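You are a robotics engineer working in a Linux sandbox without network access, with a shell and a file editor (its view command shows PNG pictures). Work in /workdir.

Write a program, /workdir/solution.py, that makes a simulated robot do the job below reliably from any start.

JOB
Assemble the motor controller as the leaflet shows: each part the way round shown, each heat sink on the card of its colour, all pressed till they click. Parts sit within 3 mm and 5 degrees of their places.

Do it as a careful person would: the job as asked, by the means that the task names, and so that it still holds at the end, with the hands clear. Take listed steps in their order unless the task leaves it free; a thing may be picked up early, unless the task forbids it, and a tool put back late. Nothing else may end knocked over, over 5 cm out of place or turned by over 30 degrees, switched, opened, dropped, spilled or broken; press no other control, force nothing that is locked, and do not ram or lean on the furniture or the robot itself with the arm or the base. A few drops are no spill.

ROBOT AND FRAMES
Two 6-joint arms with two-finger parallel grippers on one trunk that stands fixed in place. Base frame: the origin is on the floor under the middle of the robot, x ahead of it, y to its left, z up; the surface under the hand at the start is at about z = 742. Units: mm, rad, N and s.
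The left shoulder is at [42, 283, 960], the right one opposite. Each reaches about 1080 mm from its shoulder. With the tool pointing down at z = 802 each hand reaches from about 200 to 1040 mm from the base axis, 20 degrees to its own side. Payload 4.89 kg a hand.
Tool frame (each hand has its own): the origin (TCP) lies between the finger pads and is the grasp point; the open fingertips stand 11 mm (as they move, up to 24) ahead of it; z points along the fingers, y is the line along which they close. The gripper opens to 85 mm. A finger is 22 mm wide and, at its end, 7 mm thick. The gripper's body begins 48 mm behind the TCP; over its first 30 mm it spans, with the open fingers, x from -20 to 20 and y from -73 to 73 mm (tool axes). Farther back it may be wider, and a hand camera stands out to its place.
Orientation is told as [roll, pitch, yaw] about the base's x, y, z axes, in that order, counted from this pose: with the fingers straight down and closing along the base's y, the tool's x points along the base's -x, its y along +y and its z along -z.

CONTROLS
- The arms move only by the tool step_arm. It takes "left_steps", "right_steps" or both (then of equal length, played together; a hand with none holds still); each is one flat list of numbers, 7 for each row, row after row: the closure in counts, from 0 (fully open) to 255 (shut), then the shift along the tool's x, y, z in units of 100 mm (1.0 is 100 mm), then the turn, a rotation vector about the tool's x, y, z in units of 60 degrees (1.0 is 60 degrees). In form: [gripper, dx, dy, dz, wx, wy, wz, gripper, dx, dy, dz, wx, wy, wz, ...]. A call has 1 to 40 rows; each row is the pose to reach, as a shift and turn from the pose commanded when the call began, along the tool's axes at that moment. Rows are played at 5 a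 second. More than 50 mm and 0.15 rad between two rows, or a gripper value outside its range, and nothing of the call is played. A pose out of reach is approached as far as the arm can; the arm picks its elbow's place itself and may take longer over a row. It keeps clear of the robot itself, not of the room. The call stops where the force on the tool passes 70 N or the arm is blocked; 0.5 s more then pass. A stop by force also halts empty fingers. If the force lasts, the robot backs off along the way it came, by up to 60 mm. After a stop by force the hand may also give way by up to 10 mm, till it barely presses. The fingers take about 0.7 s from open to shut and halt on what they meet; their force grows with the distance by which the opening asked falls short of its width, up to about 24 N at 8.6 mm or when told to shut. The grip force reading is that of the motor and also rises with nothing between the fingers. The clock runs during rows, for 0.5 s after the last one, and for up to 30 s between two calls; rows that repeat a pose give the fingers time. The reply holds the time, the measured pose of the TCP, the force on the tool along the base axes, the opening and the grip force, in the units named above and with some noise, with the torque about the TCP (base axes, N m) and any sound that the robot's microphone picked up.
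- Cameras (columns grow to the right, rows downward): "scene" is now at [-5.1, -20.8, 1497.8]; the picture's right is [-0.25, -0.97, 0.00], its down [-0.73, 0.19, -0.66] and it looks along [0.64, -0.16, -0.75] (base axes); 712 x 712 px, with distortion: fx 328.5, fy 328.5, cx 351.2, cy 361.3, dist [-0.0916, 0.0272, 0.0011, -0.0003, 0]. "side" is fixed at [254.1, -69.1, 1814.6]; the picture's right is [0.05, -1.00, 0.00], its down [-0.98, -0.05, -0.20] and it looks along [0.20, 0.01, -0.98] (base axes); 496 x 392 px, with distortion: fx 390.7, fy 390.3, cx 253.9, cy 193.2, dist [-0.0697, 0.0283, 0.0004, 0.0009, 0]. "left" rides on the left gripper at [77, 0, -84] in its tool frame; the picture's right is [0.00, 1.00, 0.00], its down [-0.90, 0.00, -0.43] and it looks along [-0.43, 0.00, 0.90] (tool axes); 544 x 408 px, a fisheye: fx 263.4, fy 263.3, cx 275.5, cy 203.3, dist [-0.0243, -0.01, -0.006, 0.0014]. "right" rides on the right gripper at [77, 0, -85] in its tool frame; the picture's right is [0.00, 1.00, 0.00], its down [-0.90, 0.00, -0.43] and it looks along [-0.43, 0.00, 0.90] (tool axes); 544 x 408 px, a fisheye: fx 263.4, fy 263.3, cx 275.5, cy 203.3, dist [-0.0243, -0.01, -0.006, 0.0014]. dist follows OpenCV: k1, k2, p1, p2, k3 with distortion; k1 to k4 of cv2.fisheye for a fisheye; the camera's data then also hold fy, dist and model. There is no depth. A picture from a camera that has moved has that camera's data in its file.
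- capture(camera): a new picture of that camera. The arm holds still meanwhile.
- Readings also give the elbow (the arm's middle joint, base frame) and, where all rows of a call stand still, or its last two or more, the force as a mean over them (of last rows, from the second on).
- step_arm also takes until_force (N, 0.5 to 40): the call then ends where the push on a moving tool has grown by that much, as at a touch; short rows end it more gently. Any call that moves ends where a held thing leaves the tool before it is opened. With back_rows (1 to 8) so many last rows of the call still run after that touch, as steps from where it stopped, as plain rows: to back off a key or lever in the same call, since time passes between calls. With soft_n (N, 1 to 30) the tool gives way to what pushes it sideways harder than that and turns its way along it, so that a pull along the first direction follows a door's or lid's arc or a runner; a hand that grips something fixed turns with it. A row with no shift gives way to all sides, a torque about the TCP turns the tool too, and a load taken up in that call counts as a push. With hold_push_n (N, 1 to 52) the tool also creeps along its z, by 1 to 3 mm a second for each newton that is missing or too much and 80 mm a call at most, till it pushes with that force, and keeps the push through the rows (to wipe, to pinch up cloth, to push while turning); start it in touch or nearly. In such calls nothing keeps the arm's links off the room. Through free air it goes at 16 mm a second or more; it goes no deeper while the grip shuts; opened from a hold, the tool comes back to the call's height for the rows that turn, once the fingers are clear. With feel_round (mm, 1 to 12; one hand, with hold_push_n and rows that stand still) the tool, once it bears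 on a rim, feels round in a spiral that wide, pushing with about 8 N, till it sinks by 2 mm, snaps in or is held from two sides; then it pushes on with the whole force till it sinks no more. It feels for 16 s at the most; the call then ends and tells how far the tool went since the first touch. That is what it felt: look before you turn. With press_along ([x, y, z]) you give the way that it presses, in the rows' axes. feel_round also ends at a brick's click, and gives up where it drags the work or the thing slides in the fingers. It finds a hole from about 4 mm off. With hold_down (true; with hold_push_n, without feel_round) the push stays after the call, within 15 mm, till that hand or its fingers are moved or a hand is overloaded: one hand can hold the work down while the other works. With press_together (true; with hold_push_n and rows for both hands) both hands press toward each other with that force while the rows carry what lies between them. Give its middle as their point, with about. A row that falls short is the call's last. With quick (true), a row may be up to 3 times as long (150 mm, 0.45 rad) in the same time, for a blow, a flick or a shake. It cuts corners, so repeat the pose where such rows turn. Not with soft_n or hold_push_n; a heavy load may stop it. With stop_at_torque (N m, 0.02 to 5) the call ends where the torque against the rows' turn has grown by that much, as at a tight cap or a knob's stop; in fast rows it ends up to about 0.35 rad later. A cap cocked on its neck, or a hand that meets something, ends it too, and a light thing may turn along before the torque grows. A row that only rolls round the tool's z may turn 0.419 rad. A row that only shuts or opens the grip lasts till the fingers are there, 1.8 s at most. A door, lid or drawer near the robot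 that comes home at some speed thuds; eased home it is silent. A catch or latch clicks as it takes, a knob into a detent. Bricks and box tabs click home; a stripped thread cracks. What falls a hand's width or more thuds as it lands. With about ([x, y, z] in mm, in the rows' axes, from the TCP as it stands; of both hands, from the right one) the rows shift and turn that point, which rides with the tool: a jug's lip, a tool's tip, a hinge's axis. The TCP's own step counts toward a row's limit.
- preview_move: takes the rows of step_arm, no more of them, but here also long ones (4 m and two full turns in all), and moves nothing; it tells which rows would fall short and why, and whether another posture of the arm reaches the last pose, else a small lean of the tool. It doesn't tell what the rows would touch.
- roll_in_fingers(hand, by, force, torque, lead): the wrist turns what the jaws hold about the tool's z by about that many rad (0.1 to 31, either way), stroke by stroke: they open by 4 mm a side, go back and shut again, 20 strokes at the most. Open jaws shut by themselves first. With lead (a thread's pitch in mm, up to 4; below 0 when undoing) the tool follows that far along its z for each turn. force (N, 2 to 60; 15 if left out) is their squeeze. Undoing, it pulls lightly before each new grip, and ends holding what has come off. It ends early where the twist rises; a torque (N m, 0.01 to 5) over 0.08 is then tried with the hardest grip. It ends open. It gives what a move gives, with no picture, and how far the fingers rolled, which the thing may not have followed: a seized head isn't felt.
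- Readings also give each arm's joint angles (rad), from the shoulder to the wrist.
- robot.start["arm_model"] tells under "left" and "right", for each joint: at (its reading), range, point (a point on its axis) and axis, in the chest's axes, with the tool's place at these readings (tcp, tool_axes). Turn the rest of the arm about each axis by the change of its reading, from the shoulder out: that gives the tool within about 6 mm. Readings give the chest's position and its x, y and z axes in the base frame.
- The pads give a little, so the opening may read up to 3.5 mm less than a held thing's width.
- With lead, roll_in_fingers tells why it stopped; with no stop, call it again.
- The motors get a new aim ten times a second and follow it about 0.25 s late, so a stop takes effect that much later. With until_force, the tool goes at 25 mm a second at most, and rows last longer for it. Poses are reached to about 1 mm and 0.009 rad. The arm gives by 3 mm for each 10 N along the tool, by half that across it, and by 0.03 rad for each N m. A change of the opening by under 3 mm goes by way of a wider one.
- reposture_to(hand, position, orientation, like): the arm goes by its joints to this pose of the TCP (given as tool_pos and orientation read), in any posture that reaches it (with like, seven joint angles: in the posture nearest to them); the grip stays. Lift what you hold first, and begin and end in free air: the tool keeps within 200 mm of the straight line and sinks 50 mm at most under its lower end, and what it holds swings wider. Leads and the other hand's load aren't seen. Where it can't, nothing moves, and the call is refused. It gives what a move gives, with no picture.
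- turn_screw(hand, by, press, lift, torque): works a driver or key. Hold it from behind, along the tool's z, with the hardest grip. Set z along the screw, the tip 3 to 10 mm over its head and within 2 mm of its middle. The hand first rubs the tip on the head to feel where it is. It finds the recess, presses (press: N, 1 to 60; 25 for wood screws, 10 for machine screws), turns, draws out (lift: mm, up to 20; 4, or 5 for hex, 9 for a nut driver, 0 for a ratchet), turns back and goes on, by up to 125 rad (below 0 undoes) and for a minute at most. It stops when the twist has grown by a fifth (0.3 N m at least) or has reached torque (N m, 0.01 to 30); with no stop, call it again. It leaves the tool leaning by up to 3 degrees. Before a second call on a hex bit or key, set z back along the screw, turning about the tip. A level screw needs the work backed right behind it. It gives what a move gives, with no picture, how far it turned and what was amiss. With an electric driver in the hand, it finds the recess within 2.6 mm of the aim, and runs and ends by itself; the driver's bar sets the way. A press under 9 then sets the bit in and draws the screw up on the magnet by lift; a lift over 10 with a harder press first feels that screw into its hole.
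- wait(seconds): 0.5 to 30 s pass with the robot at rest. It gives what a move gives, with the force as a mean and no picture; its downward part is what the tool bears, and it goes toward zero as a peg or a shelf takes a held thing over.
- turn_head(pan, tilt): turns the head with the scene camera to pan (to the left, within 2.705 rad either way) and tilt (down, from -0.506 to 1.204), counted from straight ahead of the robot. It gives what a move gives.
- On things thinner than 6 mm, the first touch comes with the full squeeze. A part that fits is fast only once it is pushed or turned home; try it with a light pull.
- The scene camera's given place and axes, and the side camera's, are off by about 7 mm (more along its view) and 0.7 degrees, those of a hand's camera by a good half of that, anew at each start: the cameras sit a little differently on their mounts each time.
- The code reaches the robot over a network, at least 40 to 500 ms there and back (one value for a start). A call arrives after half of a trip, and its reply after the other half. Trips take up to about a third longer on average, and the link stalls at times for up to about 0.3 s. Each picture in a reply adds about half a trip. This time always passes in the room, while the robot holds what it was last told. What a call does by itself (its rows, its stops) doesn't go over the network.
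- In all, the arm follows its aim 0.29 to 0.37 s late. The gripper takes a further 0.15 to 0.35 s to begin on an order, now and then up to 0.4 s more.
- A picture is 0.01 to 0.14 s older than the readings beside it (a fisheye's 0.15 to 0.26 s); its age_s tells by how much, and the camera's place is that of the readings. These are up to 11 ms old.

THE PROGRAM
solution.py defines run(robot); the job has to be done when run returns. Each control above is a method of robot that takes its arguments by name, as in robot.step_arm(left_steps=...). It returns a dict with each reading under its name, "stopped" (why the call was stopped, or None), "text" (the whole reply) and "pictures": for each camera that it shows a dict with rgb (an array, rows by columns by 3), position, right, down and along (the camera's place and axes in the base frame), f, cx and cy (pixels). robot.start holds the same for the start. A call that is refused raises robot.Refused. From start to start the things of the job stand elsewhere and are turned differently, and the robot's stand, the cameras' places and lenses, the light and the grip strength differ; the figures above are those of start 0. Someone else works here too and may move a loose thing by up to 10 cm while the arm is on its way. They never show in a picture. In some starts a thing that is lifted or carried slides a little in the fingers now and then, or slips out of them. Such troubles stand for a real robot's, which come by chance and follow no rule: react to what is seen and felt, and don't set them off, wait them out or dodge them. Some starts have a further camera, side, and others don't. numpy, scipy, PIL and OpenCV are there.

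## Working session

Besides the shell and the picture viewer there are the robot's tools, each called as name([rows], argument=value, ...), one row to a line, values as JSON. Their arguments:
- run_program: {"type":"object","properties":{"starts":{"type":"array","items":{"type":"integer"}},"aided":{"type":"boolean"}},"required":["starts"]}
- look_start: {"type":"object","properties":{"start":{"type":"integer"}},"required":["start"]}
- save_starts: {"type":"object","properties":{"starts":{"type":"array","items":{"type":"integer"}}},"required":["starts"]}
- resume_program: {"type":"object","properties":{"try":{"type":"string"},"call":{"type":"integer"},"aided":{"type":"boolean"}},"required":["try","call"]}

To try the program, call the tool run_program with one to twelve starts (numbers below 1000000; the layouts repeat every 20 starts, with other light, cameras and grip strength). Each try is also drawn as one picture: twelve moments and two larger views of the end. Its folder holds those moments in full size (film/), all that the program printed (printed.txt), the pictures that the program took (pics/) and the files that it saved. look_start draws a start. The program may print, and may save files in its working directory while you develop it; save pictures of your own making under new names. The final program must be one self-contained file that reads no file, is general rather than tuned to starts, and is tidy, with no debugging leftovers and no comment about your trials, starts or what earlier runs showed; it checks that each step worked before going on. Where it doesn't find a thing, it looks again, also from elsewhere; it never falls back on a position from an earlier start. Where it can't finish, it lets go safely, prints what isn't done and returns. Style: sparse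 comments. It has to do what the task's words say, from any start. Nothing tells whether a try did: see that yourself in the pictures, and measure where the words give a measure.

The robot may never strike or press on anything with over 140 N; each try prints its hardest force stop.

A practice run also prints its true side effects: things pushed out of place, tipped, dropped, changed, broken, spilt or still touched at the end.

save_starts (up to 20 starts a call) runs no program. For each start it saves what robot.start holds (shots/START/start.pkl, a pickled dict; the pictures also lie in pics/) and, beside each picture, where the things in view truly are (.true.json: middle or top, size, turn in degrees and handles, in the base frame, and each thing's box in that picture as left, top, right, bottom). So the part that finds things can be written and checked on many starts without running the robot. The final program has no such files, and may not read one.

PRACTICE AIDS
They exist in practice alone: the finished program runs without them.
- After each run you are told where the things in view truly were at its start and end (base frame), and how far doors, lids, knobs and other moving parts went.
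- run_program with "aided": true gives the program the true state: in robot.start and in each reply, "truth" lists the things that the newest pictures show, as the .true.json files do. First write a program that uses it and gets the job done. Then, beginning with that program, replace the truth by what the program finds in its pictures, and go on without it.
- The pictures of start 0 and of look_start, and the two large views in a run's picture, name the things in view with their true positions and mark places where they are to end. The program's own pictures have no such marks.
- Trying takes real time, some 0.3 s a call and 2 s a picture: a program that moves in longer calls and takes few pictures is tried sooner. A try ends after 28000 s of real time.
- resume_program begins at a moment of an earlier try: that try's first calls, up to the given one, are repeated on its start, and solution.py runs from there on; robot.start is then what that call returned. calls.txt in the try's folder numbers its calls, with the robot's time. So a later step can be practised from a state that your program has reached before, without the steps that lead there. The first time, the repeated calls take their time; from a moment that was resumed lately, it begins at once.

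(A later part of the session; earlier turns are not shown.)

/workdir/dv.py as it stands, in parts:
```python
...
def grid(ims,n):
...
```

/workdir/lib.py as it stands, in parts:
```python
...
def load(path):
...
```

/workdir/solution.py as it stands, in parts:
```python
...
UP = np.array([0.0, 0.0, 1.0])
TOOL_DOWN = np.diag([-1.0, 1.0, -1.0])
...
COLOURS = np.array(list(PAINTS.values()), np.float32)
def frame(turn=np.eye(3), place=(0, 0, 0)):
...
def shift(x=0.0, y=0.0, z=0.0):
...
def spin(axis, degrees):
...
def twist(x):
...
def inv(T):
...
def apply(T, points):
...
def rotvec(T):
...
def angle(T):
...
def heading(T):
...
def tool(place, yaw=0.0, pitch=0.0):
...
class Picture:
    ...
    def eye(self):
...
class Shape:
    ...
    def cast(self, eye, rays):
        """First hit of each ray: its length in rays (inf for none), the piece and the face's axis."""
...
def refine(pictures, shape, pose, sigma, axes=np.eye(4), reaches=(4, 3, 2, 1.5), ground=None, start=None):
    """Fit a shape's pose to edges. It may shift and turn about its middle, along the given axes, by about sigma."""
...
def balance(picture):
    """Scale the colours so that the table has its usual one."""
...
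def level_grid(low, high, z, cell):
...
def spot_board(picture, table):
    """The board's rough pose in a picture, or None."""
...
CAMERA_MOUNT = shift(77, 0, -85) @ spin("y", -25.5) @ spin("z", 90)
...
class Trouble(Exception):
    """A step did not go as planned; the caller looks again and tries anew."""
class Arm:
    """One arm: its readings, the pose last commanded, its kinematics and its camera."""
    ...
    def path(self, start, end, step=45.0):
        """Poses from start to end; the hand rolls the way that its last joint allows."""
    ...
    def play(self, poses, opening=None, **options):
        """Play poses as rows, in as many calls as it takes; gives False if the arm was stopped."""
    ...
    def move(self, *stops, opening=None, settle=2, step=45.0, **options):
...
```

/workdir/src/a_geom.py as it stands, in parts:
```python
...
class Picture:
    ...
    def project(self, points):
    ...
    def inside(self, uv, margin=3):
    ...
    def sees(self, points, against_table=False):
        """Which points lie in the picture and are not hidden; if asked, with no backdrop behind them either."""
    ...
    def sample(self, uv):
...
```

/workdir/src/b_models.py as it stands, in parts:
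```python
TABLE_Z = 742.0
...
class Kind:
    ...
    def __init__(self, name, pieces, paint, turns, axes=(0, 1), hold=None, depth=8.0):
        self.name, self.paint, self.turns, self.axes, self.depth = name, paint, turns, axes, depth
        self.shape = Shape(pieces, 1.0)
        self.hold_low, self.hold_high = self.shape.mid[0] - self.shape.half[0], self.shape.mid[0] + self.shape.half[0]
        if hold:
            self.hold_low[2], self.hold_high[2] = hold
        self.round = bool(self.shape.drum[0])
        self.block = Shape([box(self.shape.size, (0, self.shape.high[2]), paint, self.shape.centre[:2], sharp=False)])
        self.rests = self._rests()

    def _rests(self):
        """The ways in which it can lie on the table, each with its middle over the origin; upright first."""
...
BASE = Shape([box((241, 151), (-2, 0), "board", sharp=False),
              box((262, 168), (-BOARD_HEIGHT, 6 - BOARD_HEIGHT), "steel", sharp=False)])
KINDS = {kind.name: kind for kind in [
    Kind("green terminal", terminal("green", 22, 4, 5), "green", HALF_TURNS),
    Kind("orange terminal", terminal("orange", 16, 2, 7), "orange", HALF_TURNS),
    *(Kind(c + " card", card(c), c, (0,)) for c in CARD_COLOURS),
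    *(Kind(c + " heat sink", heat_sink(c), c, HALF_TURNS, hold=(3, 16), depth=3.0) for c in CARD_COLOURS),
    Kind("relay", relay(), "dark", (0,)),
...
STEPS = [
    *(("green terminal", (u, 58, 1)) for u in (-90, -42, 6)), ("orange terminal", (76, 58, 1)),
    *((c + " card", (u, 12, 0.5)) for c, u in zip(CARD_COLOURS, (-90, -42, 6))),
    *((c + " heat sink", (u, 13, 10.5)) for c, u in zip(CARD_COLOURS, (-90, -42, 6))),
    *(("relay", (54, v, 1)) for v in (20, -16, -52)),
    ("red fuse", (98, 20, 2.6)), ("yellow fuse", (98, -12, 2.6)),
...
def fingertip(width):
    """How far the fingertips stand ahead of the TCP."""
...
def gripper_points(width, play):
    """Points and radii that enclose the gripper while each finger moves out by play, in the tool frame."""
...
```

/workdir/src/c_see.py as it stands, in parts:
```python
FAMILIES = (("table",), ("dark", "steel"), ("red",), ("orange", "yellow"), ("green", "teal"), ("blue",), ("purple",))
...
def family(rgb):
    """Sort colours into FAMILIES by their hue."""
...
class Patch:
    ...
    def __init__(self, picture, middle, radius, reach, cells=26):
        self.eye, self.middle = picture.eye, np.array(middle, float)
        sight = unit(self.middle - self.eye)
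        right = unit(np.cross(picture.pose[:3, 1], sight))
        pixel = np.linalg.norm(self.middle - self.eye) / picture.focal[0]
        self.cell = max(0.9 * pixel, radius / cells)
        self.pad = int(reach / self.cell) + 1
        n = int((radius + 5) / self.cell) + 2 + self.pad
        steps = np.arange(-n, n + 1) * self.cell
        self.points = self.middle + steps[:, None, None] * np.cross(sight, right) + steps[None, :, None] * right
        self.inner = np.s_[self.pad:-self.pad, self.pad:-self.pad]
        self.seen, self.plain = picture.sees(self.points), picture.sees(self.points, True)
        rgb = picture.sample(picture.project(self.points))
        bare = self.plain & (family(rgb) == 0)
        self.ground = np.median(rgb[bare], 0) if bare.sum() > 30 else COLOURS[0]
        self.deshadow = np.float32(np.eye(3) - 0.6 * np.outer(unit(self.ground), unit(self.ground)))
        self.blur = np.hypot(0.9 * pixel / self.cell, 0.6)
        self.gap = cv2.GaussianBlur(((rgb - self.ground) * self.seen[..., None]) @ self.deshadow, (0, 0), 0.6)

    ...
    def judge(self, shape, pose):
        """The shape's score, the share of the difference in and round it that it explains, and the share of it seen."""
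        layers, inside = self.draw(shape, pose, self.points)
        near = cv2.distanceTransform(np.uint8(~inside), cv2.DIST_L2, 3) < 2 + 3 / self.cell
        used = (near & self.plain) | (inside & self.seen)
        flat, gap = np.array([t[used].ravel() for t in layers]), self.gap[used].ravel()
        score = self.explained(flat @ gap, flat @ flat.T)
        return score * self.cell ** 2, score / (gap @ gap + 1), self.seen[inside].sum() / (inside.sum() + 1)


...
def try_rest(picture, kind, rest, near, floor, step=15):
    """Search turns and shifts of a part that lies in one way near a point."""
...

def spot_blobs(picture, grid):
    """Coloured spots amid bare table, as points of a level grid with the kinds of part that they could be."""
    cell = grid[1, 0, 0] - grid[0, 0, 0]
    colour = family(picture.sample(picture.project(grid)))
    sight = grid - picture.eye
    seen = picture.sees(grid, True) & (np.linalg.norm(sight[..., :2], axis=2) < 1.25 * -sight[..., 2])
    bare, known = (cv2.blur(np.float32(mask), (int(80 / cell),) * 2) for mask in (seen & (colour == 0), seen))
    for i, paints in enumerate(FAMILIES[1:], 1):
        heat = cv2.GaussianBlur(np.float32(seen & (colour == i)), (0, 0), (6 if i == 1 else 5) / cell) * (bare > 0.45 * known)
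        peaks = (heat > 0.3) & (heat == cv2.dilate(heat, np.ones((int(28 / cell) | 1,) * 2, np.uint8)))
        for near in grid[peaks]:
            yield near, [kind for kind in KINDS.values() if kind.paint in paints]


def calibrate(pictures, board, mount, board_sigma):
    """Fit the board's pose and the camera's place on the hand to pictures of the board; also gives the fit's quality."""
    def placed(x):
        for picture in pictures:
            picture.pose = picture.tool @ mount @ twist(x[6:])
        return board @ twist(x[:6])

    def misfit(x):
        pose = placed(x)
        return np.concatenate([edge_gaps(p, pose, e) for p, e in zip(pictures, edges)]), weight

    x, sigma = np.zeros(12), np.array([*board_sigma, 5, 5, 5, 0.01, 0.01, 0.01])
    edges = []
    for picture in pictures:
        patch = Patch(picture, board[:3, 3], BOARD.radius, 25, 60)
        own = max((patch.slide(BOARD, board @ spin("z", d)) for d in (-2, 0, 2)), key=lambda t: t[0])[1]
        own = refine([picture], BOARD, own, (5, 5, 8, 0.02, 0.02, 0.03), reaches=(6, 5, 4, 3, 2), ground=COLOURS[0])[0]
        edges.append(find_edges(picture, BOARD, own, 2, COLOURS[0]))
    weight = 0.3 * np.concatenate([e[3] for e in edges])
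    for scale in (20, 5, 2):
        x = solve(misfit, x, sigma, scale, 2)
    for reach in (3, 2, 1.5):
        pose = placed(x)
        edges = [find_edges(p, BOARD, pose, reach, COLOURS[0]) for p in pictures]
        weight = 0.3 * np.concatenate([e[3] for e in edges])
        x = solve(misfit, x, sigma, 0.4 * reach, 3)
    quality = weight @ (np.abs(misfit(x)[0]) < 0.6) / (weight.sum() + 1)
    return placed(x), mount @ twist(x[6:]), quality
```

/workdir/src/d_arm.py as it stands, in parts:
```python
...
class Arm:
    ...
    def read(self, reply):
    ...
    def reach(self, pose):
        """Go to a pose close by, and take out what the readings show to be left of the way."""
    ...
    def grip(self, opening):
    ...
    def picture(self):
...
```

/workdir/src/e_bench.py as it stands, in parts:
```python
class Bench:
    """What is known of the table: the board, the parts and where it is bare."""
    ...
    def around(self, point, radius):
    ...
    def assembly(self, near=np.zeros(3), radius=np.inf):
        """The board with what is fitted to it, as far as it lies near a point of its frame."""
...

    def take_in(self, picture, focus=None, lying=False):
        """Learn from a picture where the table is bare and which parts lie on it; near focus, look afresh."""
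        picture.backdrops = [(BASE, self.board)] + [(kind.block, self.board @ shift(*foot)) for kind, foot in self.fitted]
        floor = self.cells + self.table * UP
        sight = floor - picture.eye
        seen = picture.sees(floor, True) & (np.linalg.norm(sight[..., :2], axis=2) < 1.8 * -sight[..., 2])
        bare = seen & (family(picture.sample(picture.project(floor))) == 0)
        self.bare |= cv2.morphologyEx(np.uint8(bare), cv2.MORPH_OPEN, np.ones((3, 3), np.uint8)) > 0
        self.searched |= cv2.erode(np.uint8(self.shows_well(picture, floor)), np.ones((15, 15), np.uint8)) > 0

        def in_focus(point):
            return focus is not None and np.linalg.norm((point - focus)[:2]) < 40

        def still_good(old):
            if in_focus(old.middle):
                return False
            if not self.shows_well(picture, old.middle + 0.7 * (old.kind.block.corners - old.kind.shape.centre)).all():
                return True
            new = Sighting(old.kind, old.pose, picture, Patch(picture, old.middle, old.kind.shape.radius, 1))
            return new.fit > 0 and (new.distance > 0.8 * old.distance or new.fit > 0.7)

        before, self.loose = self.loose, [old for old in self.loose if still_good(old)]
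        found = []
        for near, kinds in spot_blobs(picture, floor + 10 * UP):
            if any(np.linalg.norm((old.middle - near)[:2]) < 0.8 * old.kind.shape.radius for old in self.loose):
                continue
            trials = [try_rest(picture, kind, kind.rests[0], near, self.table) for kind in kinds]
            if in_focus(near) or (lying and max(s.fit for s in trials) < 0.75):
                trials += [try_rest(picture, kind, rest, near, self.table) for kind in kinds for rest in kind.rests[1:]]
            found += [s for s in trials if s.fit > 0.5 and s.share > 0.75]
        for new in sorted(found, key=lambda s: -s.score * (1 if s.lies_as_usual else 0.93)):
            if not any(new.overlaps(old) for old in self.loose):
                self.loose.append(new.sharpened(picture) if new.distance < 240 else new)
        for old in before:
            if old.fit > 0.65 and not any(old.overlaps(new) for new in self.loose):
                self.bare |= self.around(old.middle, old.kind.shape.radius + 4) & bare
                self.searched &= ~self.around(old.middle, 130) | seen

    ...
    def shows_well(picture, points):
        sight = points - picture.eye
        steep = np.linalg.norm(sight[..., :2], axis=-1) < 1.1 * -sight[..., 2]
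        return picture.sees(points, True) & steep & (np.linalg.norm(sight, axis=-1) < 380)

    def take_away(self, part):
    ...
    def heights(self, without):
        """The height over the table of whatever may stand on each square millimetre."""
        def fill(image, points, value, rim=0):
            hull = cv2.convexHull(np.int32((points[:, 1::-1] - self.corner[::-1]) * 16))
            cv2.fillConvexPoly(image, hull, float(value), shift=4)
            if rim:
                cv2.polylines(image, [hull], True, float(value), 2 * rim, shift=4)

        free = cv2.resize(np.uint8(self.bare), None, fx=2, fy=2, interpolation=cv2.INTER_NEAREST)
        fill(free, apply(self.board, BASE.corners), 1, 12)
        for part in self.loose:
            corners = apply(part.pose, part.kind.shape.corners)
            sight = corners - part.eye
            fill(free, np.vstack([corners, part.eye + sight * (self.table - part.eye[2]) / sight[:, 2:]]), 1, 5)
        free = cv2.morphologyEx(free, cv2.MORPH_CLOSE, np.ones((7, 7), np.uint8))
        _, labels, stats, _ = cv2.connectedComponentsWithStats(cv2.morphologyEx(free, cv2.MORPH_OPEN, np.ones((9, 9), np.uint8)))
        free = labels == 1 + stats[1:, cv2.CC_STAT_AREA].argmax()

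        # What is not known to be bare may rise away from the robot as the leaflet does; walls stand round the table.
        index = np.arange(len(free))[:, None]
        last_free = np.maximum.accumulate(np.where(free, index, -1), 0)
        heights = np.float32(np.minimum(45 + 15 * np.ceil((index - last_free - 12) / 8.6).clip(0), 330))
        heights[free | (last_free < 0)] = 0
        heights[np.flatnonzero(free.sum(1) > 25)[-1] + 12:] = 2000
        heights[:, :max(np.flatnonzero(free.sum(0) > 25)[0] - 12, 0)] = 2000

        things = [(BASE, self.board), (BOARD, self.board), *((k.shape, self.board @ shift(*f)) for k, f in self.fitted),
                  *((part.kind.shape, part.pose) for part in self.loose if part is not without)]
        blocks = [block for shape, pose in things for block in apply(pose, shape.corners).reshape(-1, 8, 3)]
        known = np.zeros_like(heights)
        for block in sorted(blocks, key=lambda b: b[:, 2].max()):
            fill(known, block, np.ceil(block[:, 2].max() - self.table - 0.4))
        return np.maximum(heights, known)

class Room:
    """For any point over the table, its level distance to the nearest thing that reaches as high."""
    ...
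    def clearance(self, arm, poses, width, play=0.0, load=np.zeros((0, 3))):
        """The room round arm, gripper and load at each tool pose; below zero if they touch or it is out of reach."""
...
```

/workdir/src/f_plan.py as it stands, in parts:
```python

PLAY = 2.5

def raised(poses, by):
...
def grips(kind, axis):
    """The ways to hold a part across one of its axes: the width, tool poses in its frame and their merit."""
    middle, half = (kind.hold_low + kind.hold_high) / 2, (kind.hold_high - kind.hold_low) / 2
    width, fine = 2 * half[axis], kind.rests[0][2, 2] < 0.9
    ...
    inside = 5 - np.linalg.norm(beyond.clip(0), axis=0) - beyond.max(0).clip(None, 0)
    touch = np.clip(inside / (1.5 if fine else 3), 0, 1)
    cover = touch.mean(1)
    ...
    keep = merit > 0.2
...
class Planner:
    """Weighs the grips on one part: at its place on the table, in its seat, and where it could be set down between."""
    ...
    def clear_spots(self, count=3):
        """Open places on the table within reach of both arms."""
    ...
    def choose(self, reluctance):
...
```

View /workdir/v/a.png

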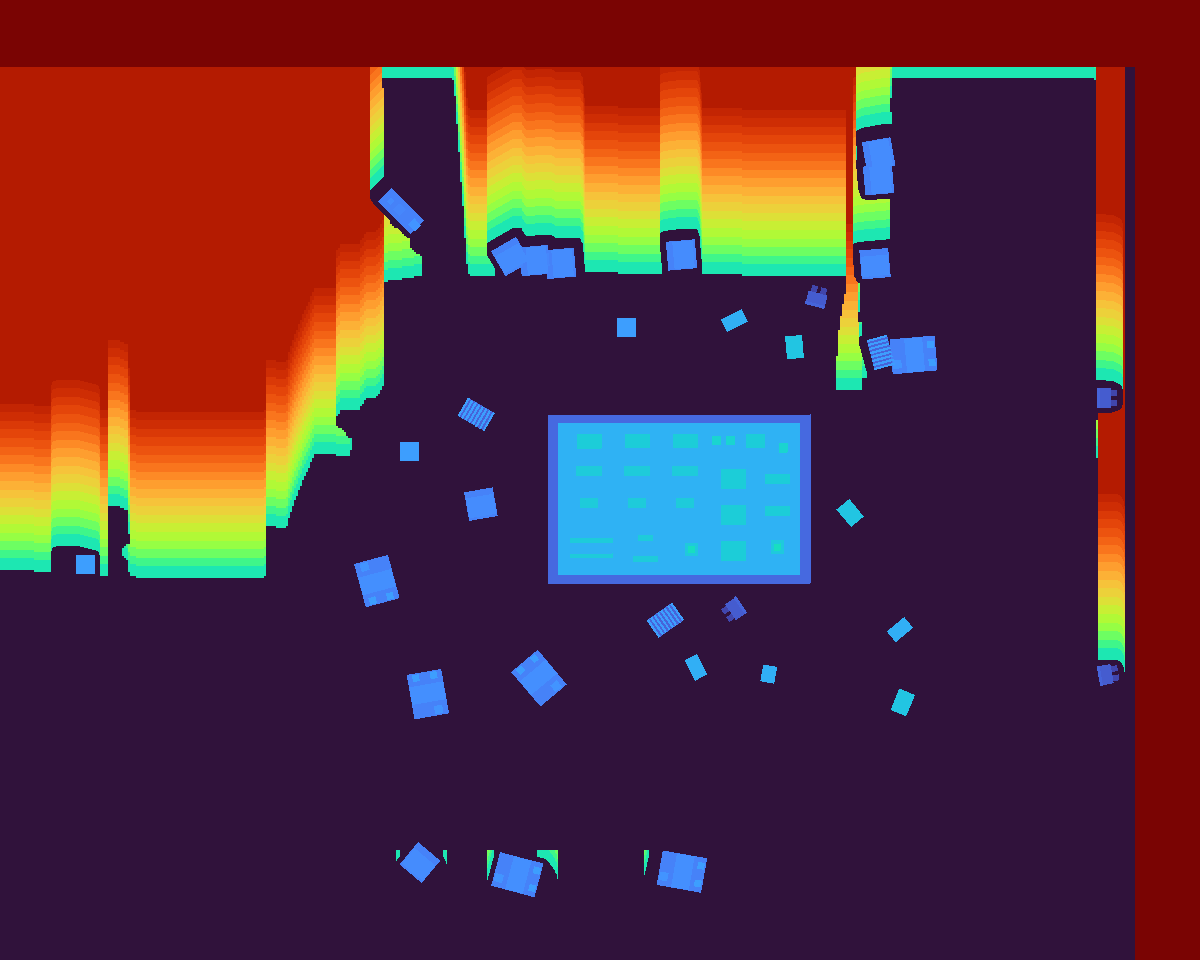

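```bash
cd /workdir && python - <<'E'
s=open('src/c_see.py').read()
a=s.index('def spot_blobs'); b=s.index('def calibrate')
s=s[:a]+'''def spot_blobs(picture, grid):
    """Coloured spots amid bare table: a point of the level grid, the kinds it could be, and if it stands alone."""
    rgb = picture.sample(picture.project(grid))
    colour, sight = family(rgb), grid - picture.eye
    seen = picture.sees(grid, True) & (np.linalg.norm(sight[..., :2], axis=2) < 1.25 * -sight[..., 2])
    bare, known = (cv2.blur(np.float32(mask), (41, 41)) for mask in (seen & (colour == 0), seen))
    masks = [((colour == 1) & (rgb[..., 1] < 90), ("dark",)), *((colour == i, FAMILIES[i]) for i in range(1, len(FAMILIES)))]
    for mask, paints in masks:
        heat = cv2.GaussianBlur(np.float32(seen & mask), (0, 0), 2.7) * (bare > 0.45 * known)
        _, labels, stats, _ = cv2.connectedComponentsWithStats(np.uint8(heat > 0.25))
        peaks = (heat > 0.3) & (heat == cv2.dilate(heat, np.ones((15, 15), np.uint8)))
        for near, label in zip(grid[peaks], labels[peaks]):
            yield near, [kind for kind in KINDS.values() if kind.paint in paints], stats[label, 2:4].max() < 36


'''+s[b:]
s=s.replace('''        bare = self.plain & (family(rgb) == 0)
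        self.ground = np.median(rgb[bare], 0) if bare.sum() > 30 else COLOURS[0]''','''        self.bare = self.plain & (family(rgb) == 0)
        self.ground = np.median(rgb[self.bare], 0) if self.bare.sum() > 30 else COLOURS[0]''')
s=s.replace('''        near = cv2.distanceTransform(np.uint8(~inside), cv2.DIST_L2, 3) < 2 + 3 / self.cell
        used = (near & self.plain) | (inside & self.seen)
''','''        away = cv2.distanceTransform(np.uint8(~inside), cv2.DIST_L2, 3)
        near = (away < 2 + 3 / self.cell) & self.plain
        used, ring = near | (inside & self.seen), near & (away > 2)
''')
s=s.replace('''        return score * self.cell ** 2, score / (gap @ gap + 1), self.seen[inside].sum() / (inside.sum() + 1)''','''        fit = score / (gap @ gap + 1) - 0.4 * max(0.85 - self.bare[ring].sum() / (ring.sum() + 1), 0)
        return score * self.cell ** 2, fit, self.seen[inside].sum() / (inside.sum() + 1)''')
s=s.replace('''"""The shape's score, the share of the difference in and round it that it explains, and the share of it seen."""''','''"""The shape's score, how well it accounts for all that is in and round it, and the share of it seen."""''')
open('src/c_see.py','w').write(s)
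s=open('src/e_bench.py').read()
a=s.index('        found = []\n'); b=s.index('        for new in sorted(found')
s=s[:a]+'''        found, tried = [], []
        for near, kinds, alone in spot_blobs(picture, floor + 10 * UP):
            kinds = [k for k in kinds if not any(k is kind and np.linalg.norm(near - at) < 6 for kind, at in tried)]
            known = any(np.linalg.norm((old.middle - near)[:2]) < 0.8 * old.kind.shape.radius for old in self.loose)
            if known or not kinds or not (alone or lying or in_focus(near)):
                continue
            tried += [(kind, near) for kind in kinds]
            trials = [try_rest(picture, kind, kind.rests[0], near, self.table) for kind in kinds]
            if max(s.fit for s in found + trials if np.linalg.norm(s.middle - near) < 30 or s in trials) < 0.78 and (
                    in_focus(near) or (lying and alone)):
                trials += [try_rest(picture, kind, rest, near, self.table) for kind in kinds for rest in kind.rests[1:]]
            found += [s for s in trials if s.fit > 0.5 and s.share > 0.75]
'''+s[b:]
s=s.replace('''        for part in self.loose:
            corners =''','''        for part in (part for part in self.loose if part.fit > 0.62 or part is without):
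            corners =''')
open('src/e_bench.py','w').write(s)
s=open('src/f_plan.py').read()
s=s.replace("PLAY = 2.5","PLAY = 1.8")
open('src/f_plan.py','w').write(s)
E
python t7.py 1 | cut -c1-1500
```

```text
survey 50.52427887916565
blue heat sink [ 494.26 -235.88  750.21] 0.95 473; yellow fuse [ 504.23 -303.79  744.27] 0.95 442; orange terminal [ 440.44 -339.18  752.76] 0.87 405; relay [ 602.58 -419.77  756.26] 0.89 426; green terminal [ 484.78 -470.34  752.76] 0.74 374; display [ 850.79 -445.46  748.21] 0.56 257; red fuse [ 818.   -387.72  744.27] 0.89 274; knob [ 786.95 -196.63  750.26] 0.85 249; relay [ 767.5  -365.9   756.26] 0.82 244; green terminal [ 794.24 -304.8   752.76] 0.86 237; display [610.64 -51.24 748.21] 0.84 275; purple heat sink [699.99 -46.58 750.21] 0.83 244; processor [902.97  28.19 749.21] 0.76 303; knob [662.84  20.17 750.26] 0.8 264; red card [420.37   1.73 750.21] 0.89 262; blue card [ 435.3  -110.1   750.21] 0.81 309; orange terminal [662.13 287.06 752.76] 0.8 361; purple card [533.37  52.74 750.21] 0.79 245; green terminal [ 447.19 -266.45  752.76] 0.72 221; relay [ 412.12 -473.25  756.26] 0.62 238; 0.04987812042236328
0.4647257328033447 40
green terminal right True score 1.86 w 22 lean 0/0 tip [-0.   0.  12.5] look room [40.] t 1.7
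green terminal right True score 1.86 w 22 lean 0/0 tip [ 0.   0.  12.5] look room [67.5] t 0.9
green terminal right True score 1.84 w 22 lean 0/0 tip [ 0.   0.  12.5] look room [75.] t 0.9
orange terminal right True score 1.85 w 13 lean 0/0 tip [ 0.   0.  12.5] look room [75.] t 0.8
red card right True score 1.86 w 34 lean 0/0 tip [0.  0.  4.3] look room [75.] t 0.7
purple card right True score 1.56 w 34 lean 0/0 tip [0.  0.  7.3] look room [25.25] t 0.7
blue card right True score 1.65 w 34 lean 0/0 tip [0.  0.  7.3] look room [75.] t 0.9
purple heat sink right True score 1.78 w 30 lean 0/0 tip [0.  0.  8.5] look room [64.] t 1.2
blue heat sink right True score 1.78 w 30 lean 0/0 tip [0.  0.  8.5] look room [75.] t 1.5
relay right True score 1.89 w 16 lean 0/0 tip [ 0.  0. 13.] look room [75.] t 1.3
relay right True score 1.07 w 22 lean 30/30 tip [-0.  -4.1 16.9] look room [56.] t 0.7
relay right True score 1.88 w 22 lean 0/0 tip [ 0. -0. 13.] look room [75.] t 0.7
red fuse NONE [ 818.   -387.72  744.27]
yellow fuse right False score 1.78 w 18 lean 2/2 tip [ 0.   -0.82 10.62] look room [75.] t 10.7
display right True score 1.72 w 28 lean 0/0 tip [0.  0.  4.2] look room [75.] t 0.8
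processor NONE [902.97  28.19 749.21]
knob right True score 1.95 w 18 lean 0/0 tip [0. 0. 3.] look room [71.5] t 1.6
knob right True score 1.96 w 18 lean 0/0 tip [0. 0. 3.] look room [37.5] t 1.1
```

```bash
cd /workdir && python - <<'E'
s=open('src/e_bench.py').read()
s=s.replace('''        heights[np.flatnonzero(free.sum(1) > 25)[-1] + 12:] = 2000
        heights[:, :max(np.flatnonzero(free.sum(0) > 25)[0] - 12, 0)] = 2000
''','''        back, side = np.flatnonzero(free.sum(1) > 25)[-1], np.flatnonzero(free.sum(0) > 25)[0]
        heights[:, :side + 12] = np.minimum(heights[:, :side + 12], 45)
        heights[back + 12:], heights[:, :max(side - 12, 0)] = 2000, 2000
''')
open('src/e_bench.py','w').write(s)
s=open('src/f_plan.py').read()
s=s.replace("(1.5 if fine else 3)","(1.5 if fine else 4.5)")
open('src/f_plan.py','w').write(s)
E
cat > src/g_job.py <<'E'


SURVEY_STANCES = [(yaw, pitch, 150) for yaw in range(0, 360, 45) for pitch in (5, 30)]
NEAR_STANCES = [(yaw, pitch, 105) for yaw in range(0, 360, 45) for pitch in (0, 25)]
CALIBRATION_STANCES = [(0, 38, 115), (90, 25, 140), (70, -10, 105), (0, 0, 100), (-60, 40, 95), (-90, 5, 140)]
PARKING = {"left": tool((400, 430, 1070)), "right": tool((380, -340, 1070))}
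CARRY_HEIGHT = 64.0


class Job:
    def __init__(self, robot):
        self.robot, self.sounds = robot, []
        self.right, self.left = self.arms = [Arm(robot, side, self.sounds) for side in ("right", "left")]
        self.bench = None

    def travel(self, arm, room, goal, load=np.zeros((0, 3)), opening=None):
        """Go up, across and down to a tool pose, clear of all that is known."""
        width = arm.width if opening is None else opening
        points = np.vstack([gripper_points(width, 0)[0], load])

        def above(pose, extra):
            return raised(pose, max(room.table + CARRY_HEIGHT + extra - apply(pose, points)[:, 2].min(), 0))

        def tightest(stops):
            poses = [pose for a, b in zip(stops, stops[1:]) for pose in arm.path(a, b, 12)]
            return room.clearance(arm, np.array(stops[:1] + poses), width, 0, load).min()

        routes = []
        for extra in (0, 50, 130):
            start, end = above(arm.aim, extra), above(goal, extra)
            hub = shift(*(0.25 * (start[:3, 3] + end[:3, 3]) + (220, 0.2 * arm.base[1], 0.5 * end[2, 3] + 20)))
            turned = [hub @ frame(pose[:3, :3]) for pose in (start, end)]
            routes += [[start, end], [start, hub @ tool((0, 0, 0), heading(start @ frame(TOOL_DOWN))), end], [start, *turned, end]]
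        limit = min(4, *(tightest([stop]) - 1 for stop in (above(arm.aim, 0), above(goal, 0))))
        route = next((stops for stops in routes if tightest(stops) >= limit), None)
        if route is None:
            raise Trouble("no clear way")
        if route[0][2, 3] > arm.aim[2, 3] + 1 and not arm.move(route[0], settle=1):
            raise Trouble(f"stopped on the way: {arm.stopped}")
        for stops in (route[1:], [goal])[:1 + (route[-1][2, 3] > goal[2, 3] + 0.5)]:
            if not arm.move(*stops, opening=opening):
                raise Trouble(f"stopped on the way: {arm.stopped}")

    def use(self, arm):
        """Make way for an arm, and see to it that its camera's place is known."""
        other = self.left if arm is self.right else self.right
        if not other.parked:
            self.travel(other, Room(self.bench), PARKING[other.side])
            other.parked = True
        if not arm.calibrated:
            self.calibrate(arm)

    def best_view(self, arm, room, interest, stances):
        """The reachable view that shows most of what is of interest, and how much that is."""
        interest = cv2.resize(np.float32(interest), None, fx=0.1, fy=0.1, interpolation=cv2.INTER_AREA)
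        places = self.bench.cells[5::10, 5::10] + room.table * UP
        nearby = level_grid((-400, -400), (401, 401), 0, 20.0)
        best = 0, None
        for yaw, pitch, height in stances:
            view = tool((0, 0, height), yaw, pitch)
            picture = arm.view(arm.first_view[0], view, 30)
            shown = Bench.shows_well(picture, nearby) * np.exp(-np.linalg.norm(nearby - picture.eye, axis=2) / 300 + 1)
            gain = cv2.filter2D(interest, -1, np.float32(shown), borderType=cv2.BORDER_CONSTANT)
            gain *= (1 + 0.1 * view[:3, 0] @ arm.aim[:3, 0]) / (1 + np.linalg.norm(places - arm.aim[:3, 3], axis=2) / 3000)
            better = gain > best[0] + 0.01
            poses = np.tile(view, (better.sum(), 1, 1))
            poses[:, :3, 3] += places[better]
            gain = gain[better] * (room.clearance(arm, poses, 30) > 8)
            if gain.max(initial=0) > best[0]:
                best = gain.max(), poses[gain.argmax()]
        return best

    def calibrate(self, arm):
        """Look at the board from all sides, to find where exactly it and the arm's camera are."""
        bench, pictures = self.bench, []
        room = Room(bench)
        on_board = (np.abs(apply(inv(bench.board), bench.cells)[..., :2]) < (120, 75)).all(2)
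        for yaw, pitch, height in CALIBRATION_STANCES:
            gain, view = self.best_view(arm, room, on_board, [(yaw + turn, pitch, height) for turn in (0, -20, 20)])
            if gain > 15:
                self.travel(arm, room, view, opening=30)
                pictures.append(arm.picture())
        known = any(other.calibrated for other in self.arms)
        if len(pictures) < 3:
            raise Trouble(f"the {arm.side} hand cannot see enough of the board")
        sigma = (0.2, 0.2, 0.2, 1e-3, 1e-3, 1e-3) if known else (10, 10, 2, 1e-3, 1e-3, 0.05)
        board, mount, quality = calibrate(pictures, bench.board, arm.mount, sigma)
        if quality < 0.5:
            raise Trouble("the pictures of the board do not agree")
        arm.mount, arm.calibrated = mount, True
        if not known:
            self.bench = Bench(board)
            self.bench.mark_bare(balance(arm.view(*arm.first_view)))
        for picture in pictures:
            self.bench.take_in(picture)

    def find_board(self):
        for arm in self.arms:
            picture = balance(arm.view(*arm.first_view))
            board = spot_board(picture, TABLE_Z)
            if board is not None:
                self.bench = Bench(board)
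                for each in self.arms:
                    self.bench.mark_bare(balance(each.view(*each.first_view)))
                return
        raise Trouble("the board is not in sight")

    def explore(self, arm, interest, stances, least, lying=False):
        """Take one more look; gives False if no view is worth it."""
        room = Room(self.bench)
        gain, view = self.best_view(arm, room, interest, stances)
        if gain < least:
            return False
        if arm.parked or not arm.calibrated:
            self.use(arm)
            return self.explore(arm, interest, stances, least, lying) or True
        self.travel(arm, room, view, opening=30)
        self.bench.take_in(arm.picture(), lying=lying)
        return True

    def candidates(self, kind):
        def trust(part):
            return part.fit - max(np.linalg.norm(part.middle - self.bench.board[:3, 3]) - 420, 0) / 600

        return sorted((part for part in self.bench.loose if part.kind is kind and trust(part) > 0.55), key=trust, reverse=True)

    def search(self, names, lying=False):
        """Look over the table until these parts are all in sight or no new view is left."""
        bench = self.bench
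        near_bare = cv2.dilate(np.uint8(bench.bare), np.ones((101, 101), np.uint8)) > 0
        area = bench.around(bench.board[:3, 3], 480) & near_bare
        for arm in self.arms:
            for _ in range(14):
                sure = [part.kind.name for name in set(names) for part in self.candidates(KINDS[name]) if part.fit > 0.66]
                if all(sure.count(name) >= names.count(name) for name in names):
                    return
                if not self.explore(arm, area & ~bench.searched, SURVEY_STANCES, 6, lying):
                    break

    def locate(self, kind):
        for lying in (False, True):
            self.search([kind.name], lying)
            if self.candidates(kind):
                return self.candidates(kind)
            self.bench.searched[:] = False
        raise Trouble(f"no {kind.name} is in sight")

    def plan_for(self, part, foot, reluctance):
        planner = Planner(self.bench, part, foot, self.arms)
        return planner.choose(reluctance), planner.room

    def approach(self, kind, foot, reluctance):
        """Find a part and a grip on it, and hover over it with a close look taken; gives the part, plan and room."""
        bench = self.bench
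        for part in self.locate(kind):
            plan, room = self.plan_for(part, foot, reluctance)
            if plan:
                break
        else:
            part = self.candidates(kind)[0]
            unknown = bench.around(part.middle, 170) & ~bench.bare
            if not any(self.explore(arm, unknown, NEAR_STANCES + SURVEY_STANCES, 0.5) for arm in self.arms):
                raise Trouble(f"the {kind.name} is out of reach")
            raise Trouble(f"no room to grip the {kind.name}")
        for _ in range(4):
            arm = plan.arm
            self.use(arm)
            look = plan.look if room.clearance(arm, plan.look[None], plan.width, 8)[0] > 2 else raised(plan.pick, 55)
            self.travel(arm, room, look, opening=max(plan.width + 16, 45))
            bench.take_in(arm.picture(), part.middle)
            near = [p for p in self.candidates(kind) if p.fit > 0.6 and np.linalg.norm(p.middle - part.middle) < 120]
            if not near:
                raise Trouble(f"the {kind.name} is not where it was seen")
            part = min(near, key=lambda p: np.linalg.norm(p.middle - part.middle))
            plan, room = self.plan_for(part, foot, reluctance)
            if not plan:
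                raise Trouble(f"no room to grip the {kind.name}")
            if plan.arm is arm and part.distance < 230 and np.allclose(part.eye, (arm.pose @ arm.mount)[:3, 3]):
                return part, plan, room
        raise Trouble(f"no clear look at the {kind.name}")

    def pick(self, part, plan, room):
        """Grip the part and lift it; gives its pose in the tool frame."""
        arm, kind = plan.arm, part.kind
        spare = room.clearance(arm, plan.pick[None], plan.width, PLAY)[0]
        self.travel(arm, room, raised(plan.pick, 36), opening=plan.width + 2 * (PLAY + min(spare - 1, 4.5)))
        arm.reach(raised(plan.pick, 36))
        arm.aim = arm.pose
        arm.move(plan.pick, settle=1, until_force=5)
        if arm.pose[2, 3] > plan.pick[2, 3] + 1.5:
            arm.move(raised(arm.aim, 45))
            raise Trouble(f"a finger met something over the {kind.name}")
        arm.grip(0)
        held = inv(arm.pose) @ part.pose
        self.bench.take_away(part)
        if abs(arm.width - plan.width + 1) > 2.5:
            arm.grip(arm.width + 8)
            arm.move(raised(arm.aim, 50))
            self.look_about(arm, part.middle)
            raise Trouble(f"the fingers missed the {kind.name}")
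        return squared(kind, held)

    def look_about(self, arm, place):
        bench = self.bench
        room = Room(bench)
        view = self.best_view(arm, room, bench.around(place, 70), NEAR_STANCES)[1]
        if view is not None:
            self.travel(arm, room, view, opening=30)
        bench.searched &= ~bench.around(place, 150)
        bench.take_in(arm.picture(), place, lying=True)

    def carry(self, arm, room, kind, held, goal):
        """Bring the held part to a pose."""
        self.travel(arm, room, goal @ inv(held), apply(held, kind.shape.corners))
        if arm.width < 4:
            raise Trouble(f"the {kind.name} slipped out")

    def check_grip(self, picture, kind, held):
        """The held part's pose in the tool frame as the picture shows it."""
        pose = refine([picture], kind.shape, picture.tool @ held, (1.5, 0.5, 0.8, 0.01, 0.04, 0.01), picture.tool, (4, 3, 2, 1.5))[0]
        return inv(picture.tool) @ pose

    def set_down(self, arm, room, kind, held, goal):
        self.carry(arm, room, kind, held, raised(goal, 12))
        arm.move(raised(goal, -3) @ inv(held), until_force=2, step=2.5, settle=0)
        pose = arm.pose @ held
        arm.grip(arm.width + 10)
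        arm.move(raised(arm.aim, 55))
        self.look_about(arm, apply(pose, kind.shape.centre))

    def insert(self, arm, room, kind, held, foot, goal):
        """Fit the held part; gives whether it clicked."""
        bench = self.bench
        turn = min(kind.turns, key=lambda t: angle(inv(goal) @ bench.board @ spin("z", t)))
        place = shift(*foot) @ (frame(bench.board[:3, :3].T @ goal[:3, :3]) if kind.round else spin("z", turn))
        self.carry(arm, room, kind, held, raised(bench.board @ place, kind.depth + 10))
        for _ in range(3):
            picture = arm.picture()
            held = self.check_grip(picture, kind, held)
            picture.blinds.append((kind.shape, arm.pose @ held))
            board = refine([picture], bench.assembly(foot, 75), bench.board, (1.5, 1.5, 0.3, 0.002, 0.002, 0.004), reaches=(3, 2, 1.5))[0]
            seated = board @ place @ inv(held)
            arm.reach(raised(seated, kind.depth + 3))
            heard = len(self.sounds)
            arm.aim = arm.pose
            arm.move(raised(seated, -2), until_force=4, step=3, settle=0)
            for force in (14, 20):
                if clicked(self.sounds[heard:]):
                    break
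                feel = {"feel_round": 1.5 if kind.name == "processor" else 3} if arm.pose[2, 3] > seated[2, 3] + kind.depth - 2.5 else {}
                arm.play([arm.aim] * (3 if feel else 6), hold_push_n=force, press_along=list(map(float, -arm.aim[2, :3])), **feel)
            if clicked(self.sounds[heard:]) or arm.pose[2, 3] < seated[2, 3] + 0.4 * kind.depth:
                break
            arm.move(raised(seated, kind.depth + 10))
        else:
            raise Trouble(f"the {kind.name} does not go in")
        arm.grip(arm.width + 2 * PLAY + 0.2)
        arm.move(raised(arm.aim, 30), settle=1)
        return clicked(self.sounds[heard:])

    def press_home(self, arm, kind, foot):
        """Press on a part in its seat with the shut fingertips; gives whether it clicked."""
        bench = self.bench
        top = bench.board @ shift(*foot) @ shift(0, 0, kind.top)
        poses = np.array([top @ tool((0, 0, fingertip(0)), yaw) for yaw in (0, 180)])
        room = Room(bench)
        pose = poses[(np.minimum(room.clearance(arm, poses, 0), 3) + poses[:, :3, 0] @ arm.aim[:3, 0]).argmax()]
        self.travel(arm, room, raised(pose, 14), opening=0)
        heard = len(self.sounds)
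        arm.move(raised(pose, -3), until_force=6, step=3, settle=0)
        for force in (20, 35):
            if not clicked(self.sounds[heard:]):
                arm.play([arm.aim] * 6, hold_push_n=force)
        arm.move(raised(arm.aim, 30), settle=1)
        return clicked(self.sounds[heard:])

    def fit(self, kind, foot):
        """Fetch a part and click it into its seat."""
        moves, trouble = 0, None
        for _ in range(10):
            arm = None
            try:
                part, plan, room = self.approach(kind, foot, 0.4 * (1 + moves))
                held, arm = self.pick(part, plan, room), plan.arm
                if not plan.direct:
                    moves += 1
                    self.set_down(arm, room, kind, held, plan.goal)
                elif self.insert(arm, room, kind, held, foot, plan.goal) or self.press_home(arm, kind, foot):
                    self.bench.fitted.append((kind, foot))
                    return
                else:
                    self.bench.fitted.append((kind, foot))
                    print("NO CLICK", kind.name)
                    return
            except Trouble as why:
                trouble = why
                print("TROUBLE", why)
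                if arm and arm.opening == 0 and arm.width > 4:
                    spot = next(Planner(self.bench, part, foot, [arm]).clear_spots())
                    goal = shift(*(spot[:2, 3] - part.middle[:2])) @ part.pose
                    self.set_down(arm, room, kind, held, goal)
                elif arm:
                    self.look_about(arm, arm.pose[:3, 3])
        print("GAVE UP", kind.name, trouble)

    def work(self):
        self.find_board()
        self.use(self.right)
        self.search([name for name, _ in STEPS])
        for name, foot in STEPS:
            self.fit(KINDS[name], foot)
        self.travel(self.right, Room(self.bench), PARKING["right"])


def clicked(sounds):
    text = " ".join(sounds)
    return text.rfind("snap") > text.rfind("pop")


def squared(kind, held):
    """Where a part comes to lie in the tool frame once the pads have shut on it."""
    middle = (kind.hold_low + kind.hold_high) / 2
    across = max((s * held[:3, axis] for axis in (0, 1) for s in (-1, 1)), key=lambda v: v[1])
    turn = np.eye(3) if kind.round else Rotation.align_vectors([(0, 1, 0)], [across])[0].as_matrix()
    return frame(turn @ held[:3, :3], apply(held, middle) * (1, 0, 1)) @ shift(*-middle)


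def run(robot):
    Job(robot).work()
E
python - <<'E'
s=open('/workdir/src/e_bench.py').read()
a=s.index('    def take_in'); b=s.index('        self.searched |= cv2.erode')
s=s[:a]+'''    def mark_bare(self, picture):
        """Note where a picture shows the bare table; gives the cells that it shows at all."""
        picture.backdrops = [(BASE, self.board)] + [(kind.block, self.board @ shift(*foot)) for kind, foot in self.fitted]
        floor = self.cells + self.table * UP
        sight = floor - picture.eye
        seen = np.linalg.norm(sight[..., :2], axis=2) < 1.8 * -sight[..., 2]
        seen[seen] = picture.sees(floor[seen], True)
        bare = seen & (family(picture.sample(picture.project(floor))) == 0)
        self.bare |= cv2.morphologyEx(np.uint8(bare), cv2.MORPH_OPEN, np.ones((3, 3), np.uint8)) > 0
        return seen

    def take_in(self, picture, focus=None, lying=False):
        """Learn from a picture which parts lie on the table; near focus, look afresh."""
        seen, floor = self.mark_bare(picture), self.cells + self.table * UP
'''+s[b:]
s=s.replace('''                self.bare |= self.around(old.middle, old.kind.shape.radius + 4) & bare
''','')
s=s.replace('''        steep = np.linalg.norm(sight[..., :2], axis=-1) < 1.1 * -sight[..., 2]
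        return picture.sees(points, True) & steep & (np.linalg.norm(sight, axis=-1) < 380)''','''        good = (np.linalg.norm(sight[..., :2], axis=-1) < 1.1 * -sight[..., 2]) & (np.linalg.norm(sight, axis=-1) < 380)
        good[good] = picture.sees(points[good], True)
        return good''')
open('/workdir/src/e_bench.py','w').write(s)
s=open('/workdir/src/b_models.py').read()
s=s.replace('''        self.rests = self._rests()
''','''        self.top = self.shape.high[2] - self.shape.cast(np.array([0, 0, self.shape.high[2] + 1]), -UP[None])[0][0] + 1 if "card" in name else self.shape.high[2]
        self.rests = self._rests()
''')
open('/workdir/src/b_models.py','w').write(s)
E
cat > devlog.py <<'E'


import pickle, time, traceback, sys
np.set_printoptions(precision=1,suppress=True,linewidth=200)
LOG=[]; TAG=['']; EV=[]; JOB=[]; OUT=open('trace.txt','w'); NOW=[0]; NC=[0]
def tr(*a): print('%4.0f #%d'%(NOW[0],NC[0]),*a,file=OUT,flush=True)
_print=print
def print(*a,**k):
    if 'file' not in k: tr('>>',*a)
    _print(*a,**k)
class Spy:
    def __init__(s,r): s.r=r; s.start=r.start; s.Refused=r.Refused
    def __getattr__(s,n):
        def f(**k):
            NC[0]+=1; rep=getattr(s.r,n)(**k); NOW[0]=rep.get('time',NOW[0])
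            if n=='capture':
                d=rep['pictures'][k['camera']]; arm=JOB[0].right if k['camera']=='right' else JOB[0].left
                st=[f.name for f in traceback.extract_stack()]
                LOG.append(dict(tag=st[-3],part=TAG[0],hand=k['camera'],pic={a:b for a,b in d.items() if a!='truth'},tool=arm.pose,width=arm.width,mount=arm.mount,truth=rep.get('truth'),call=NC[0],board=JOB[0].bench.board,fitted=[(kk.name,f) for kk,f in JOB[0].bench.fitted]))
                tr('pic',len(LOG)-1,st[-3],k['camera'])
            elif n=='step_arm':
                h='left' if 'left_steps' in k else 'right'; o={a:(b if a!='press_along' else '') for a,b in k.items() if 'steps' not in a}
                if o or rep.get('stopped') or rep.get('heard'):
                    tr('  ',o,np.array(rep[h+'_tool_pos']),'F',np.array(rep[h+'_wrist_force']),'w',rep[h+'_width'],rep.get('heard') or '',str(rep.get('stopped') or '')[:110],[v for a,v in rep.items() if 'first touch' in a] or '')
            return rep
        return f
def wrapm(cls,name,before=None,after=None):
    f=getattr(cls,name)
    def g(*a,**k):
        if before: before(*a,**k)
        r=f(*a,**k)
        if after: after(r,*a,**k)
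        return r
    setattr(cls,name,g)
def lean(T): return np.degrees(np.arccos(np.clip(-T[2,2],-1,1)))
def six(T): return np.r_[T[:3,3],np.degrees(rotvec(T))]
def _fit(job,kind,foot): TAG[0]=kind.name; tr('=====',kind.name,foot,'cpu %.0f'%time.process_time())
wrapm(Job,'fit',_fit,lambda *a: dump())
wrapm(Job,'plan_for',None,lambda r,job,part,*a: tr('plan',part.middle,'fit %.2f d %.0f up %.2f yaw %.0f'%(part.fit,part.distance,part.pose[2,2],heading(part.pose)),r[0] and '%s %s sc %.2f w %.0f lean %.0f/%.0f tip %s'%(r[0].arm.side,'direct' if r[0].direct else 'table %s'%r[0].goal[:2,3],r[0].score,r[0].width,lean(r[0].pick),lean(r[0].goal@inv(part.pose)@r[0].pick),apply(inv(part.pose)@r[0].pick,[0,0,fingertip(r[0].width)]))))
def _cg(r,job,pic,kind,held,*a):
    LOG[-1].update(held0=held,held=r if isinstance(r,np.ndarray) else None)
    if isinstance(r,np.ndarray): tr('  grip moved',apply(r,kind.shape.centre)-apply(held,kind.shape.centre),np.degrees(rotvec(r@inv(held))))
wrapm(Job,'check_grip',None,_cg)
wrapm(Job,'search',None,lambda r,job,names,*a: len(names)>1 and tr('loose',[(p.kind.name,*map(int,p.middle[:2]),round(float(p.fit),2)) for p in job.bench.loose]))
_cal=calibrate
def calibrate(*a):
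    r=_cal(*a); tr('cal',len(a[0]),six(r[0]),six(inv(CAMERA_MOUNT)@r[1]),'q %.2f'%r[2]); return r
def _reach(r,arm,pose): tr('  reach',pose[:3,3],'err',arm.pose[:3,3]-pose[:3,3],np.degrees(rotvec(arm.pose@inv(pose))))
wrapm(Arm,'reach',None,_reach)
wrapm(Job,'__init__',None,lambda r,job,*a: JOB.append(job))
def dump():
    b=JOB[0].bench
    pickle.dump((LOG,b and dict(board=b.board,bare=np.packbits(b.bare),loose=[(p.kind.name,p.pose,p.eye,p.fit,p.distance) for p in b.loose],fitted=[(k.name,f) for k,f in b.fitted])),open('log.pkl','wb'))
_run=run
def run(robot):
    try: _run(Spy(robot))
    except Exception: tr(traceback.format_exc()); _print(traceback.format_exc()[-700:])
    finally: tr('end cpu %.0f'%time.process_time()); dump()
E
cat > mk.sh <<'E'
cd /workdir; cat src/[a-y]_*.py devlog.py > solution.py; python -m pyflakes solution.py 2>/dev/null | head
E
sh mk.sh
cat > fake.py <<'E'
# dry run without physics: checks the code paths up to the first missing picture
import pickle,sys,numpy as np
exec(open('solution.py').read())
class Rb:
    class Refused(Exception): pass
    def __init__(s,n):
        s.start=pickle.load(open(f'shots/{n}/start.pkl','rb')); s.rep={k:v for k,v in s.start.items() if k!='pictures'}
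        s.T={h:frame(Rotation.from_euler('xyz',s.start[h+'_orientation']).as_matrix()@TOOL_DOWN,s.start[h+'_tool_pos']) for h in ('left','right')}
    def step_arm(s,**k):
        h='left' if 'left_steps' in k else 'right'; r=np.reshape(k[h+'_steps'],(-1,7))[-1]
        T=s.T[h]=s.T[h]@twist(np.r_[r[1:4]*100,r[4:]*np.radians(60)])
        s.rep[h+'_tool_pos']=T[:3,3]; s.rep[h+'_orientation']=Rotation.from_matrix(T[:3,:3]@TOOL_DOWN).as_euler('xyz'); s.rep[h+'_width']=85.1-r[0]/3
        _print(h,len(k[h+'_steps'])//7,T[:3,3],np.degrees(s.rep[h+'_orientation'])); return dict(s.rep)
    def capture(s,camera): return {'pictures':{camera:s.start['pictures'][camera]}}
run(Rb(int(sys.argv[1])))
E
time python fake.py 19
```

```text
left 9 [ 400.  430. 1070.] [ 0.  0. -0.]
right 9 [ 673.5 -326.5  857. ] [  0.  38. -20.]
right 17 [753.5 -26.5 882. ] [ 0. 25. 70.]
right 8 [ 773.5 -126.5  847. ] [  0. -10.  50.]
right 7 [ 793.5 -126.5  842. ] [ 0.  0. 20.]
right 18 [ 793.5 -226.5  837. ] [  0.  40. -80.]
right 8 [ 793.5 -186.5  882. ] [  0.   5. -70.]
Traceback (most recent call last):
  File "<string>", line 1437, in run
  File "<string>", line 1381, in run
  File "<string>", line 1360, in work
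  File "<string>", line 1103, in use
  File "<string>", line 1141, in calibrate
Trouble: the pictures of the board do not agree

real	0m7.479s
user	0m7.734s
sys	0m0.304s
```

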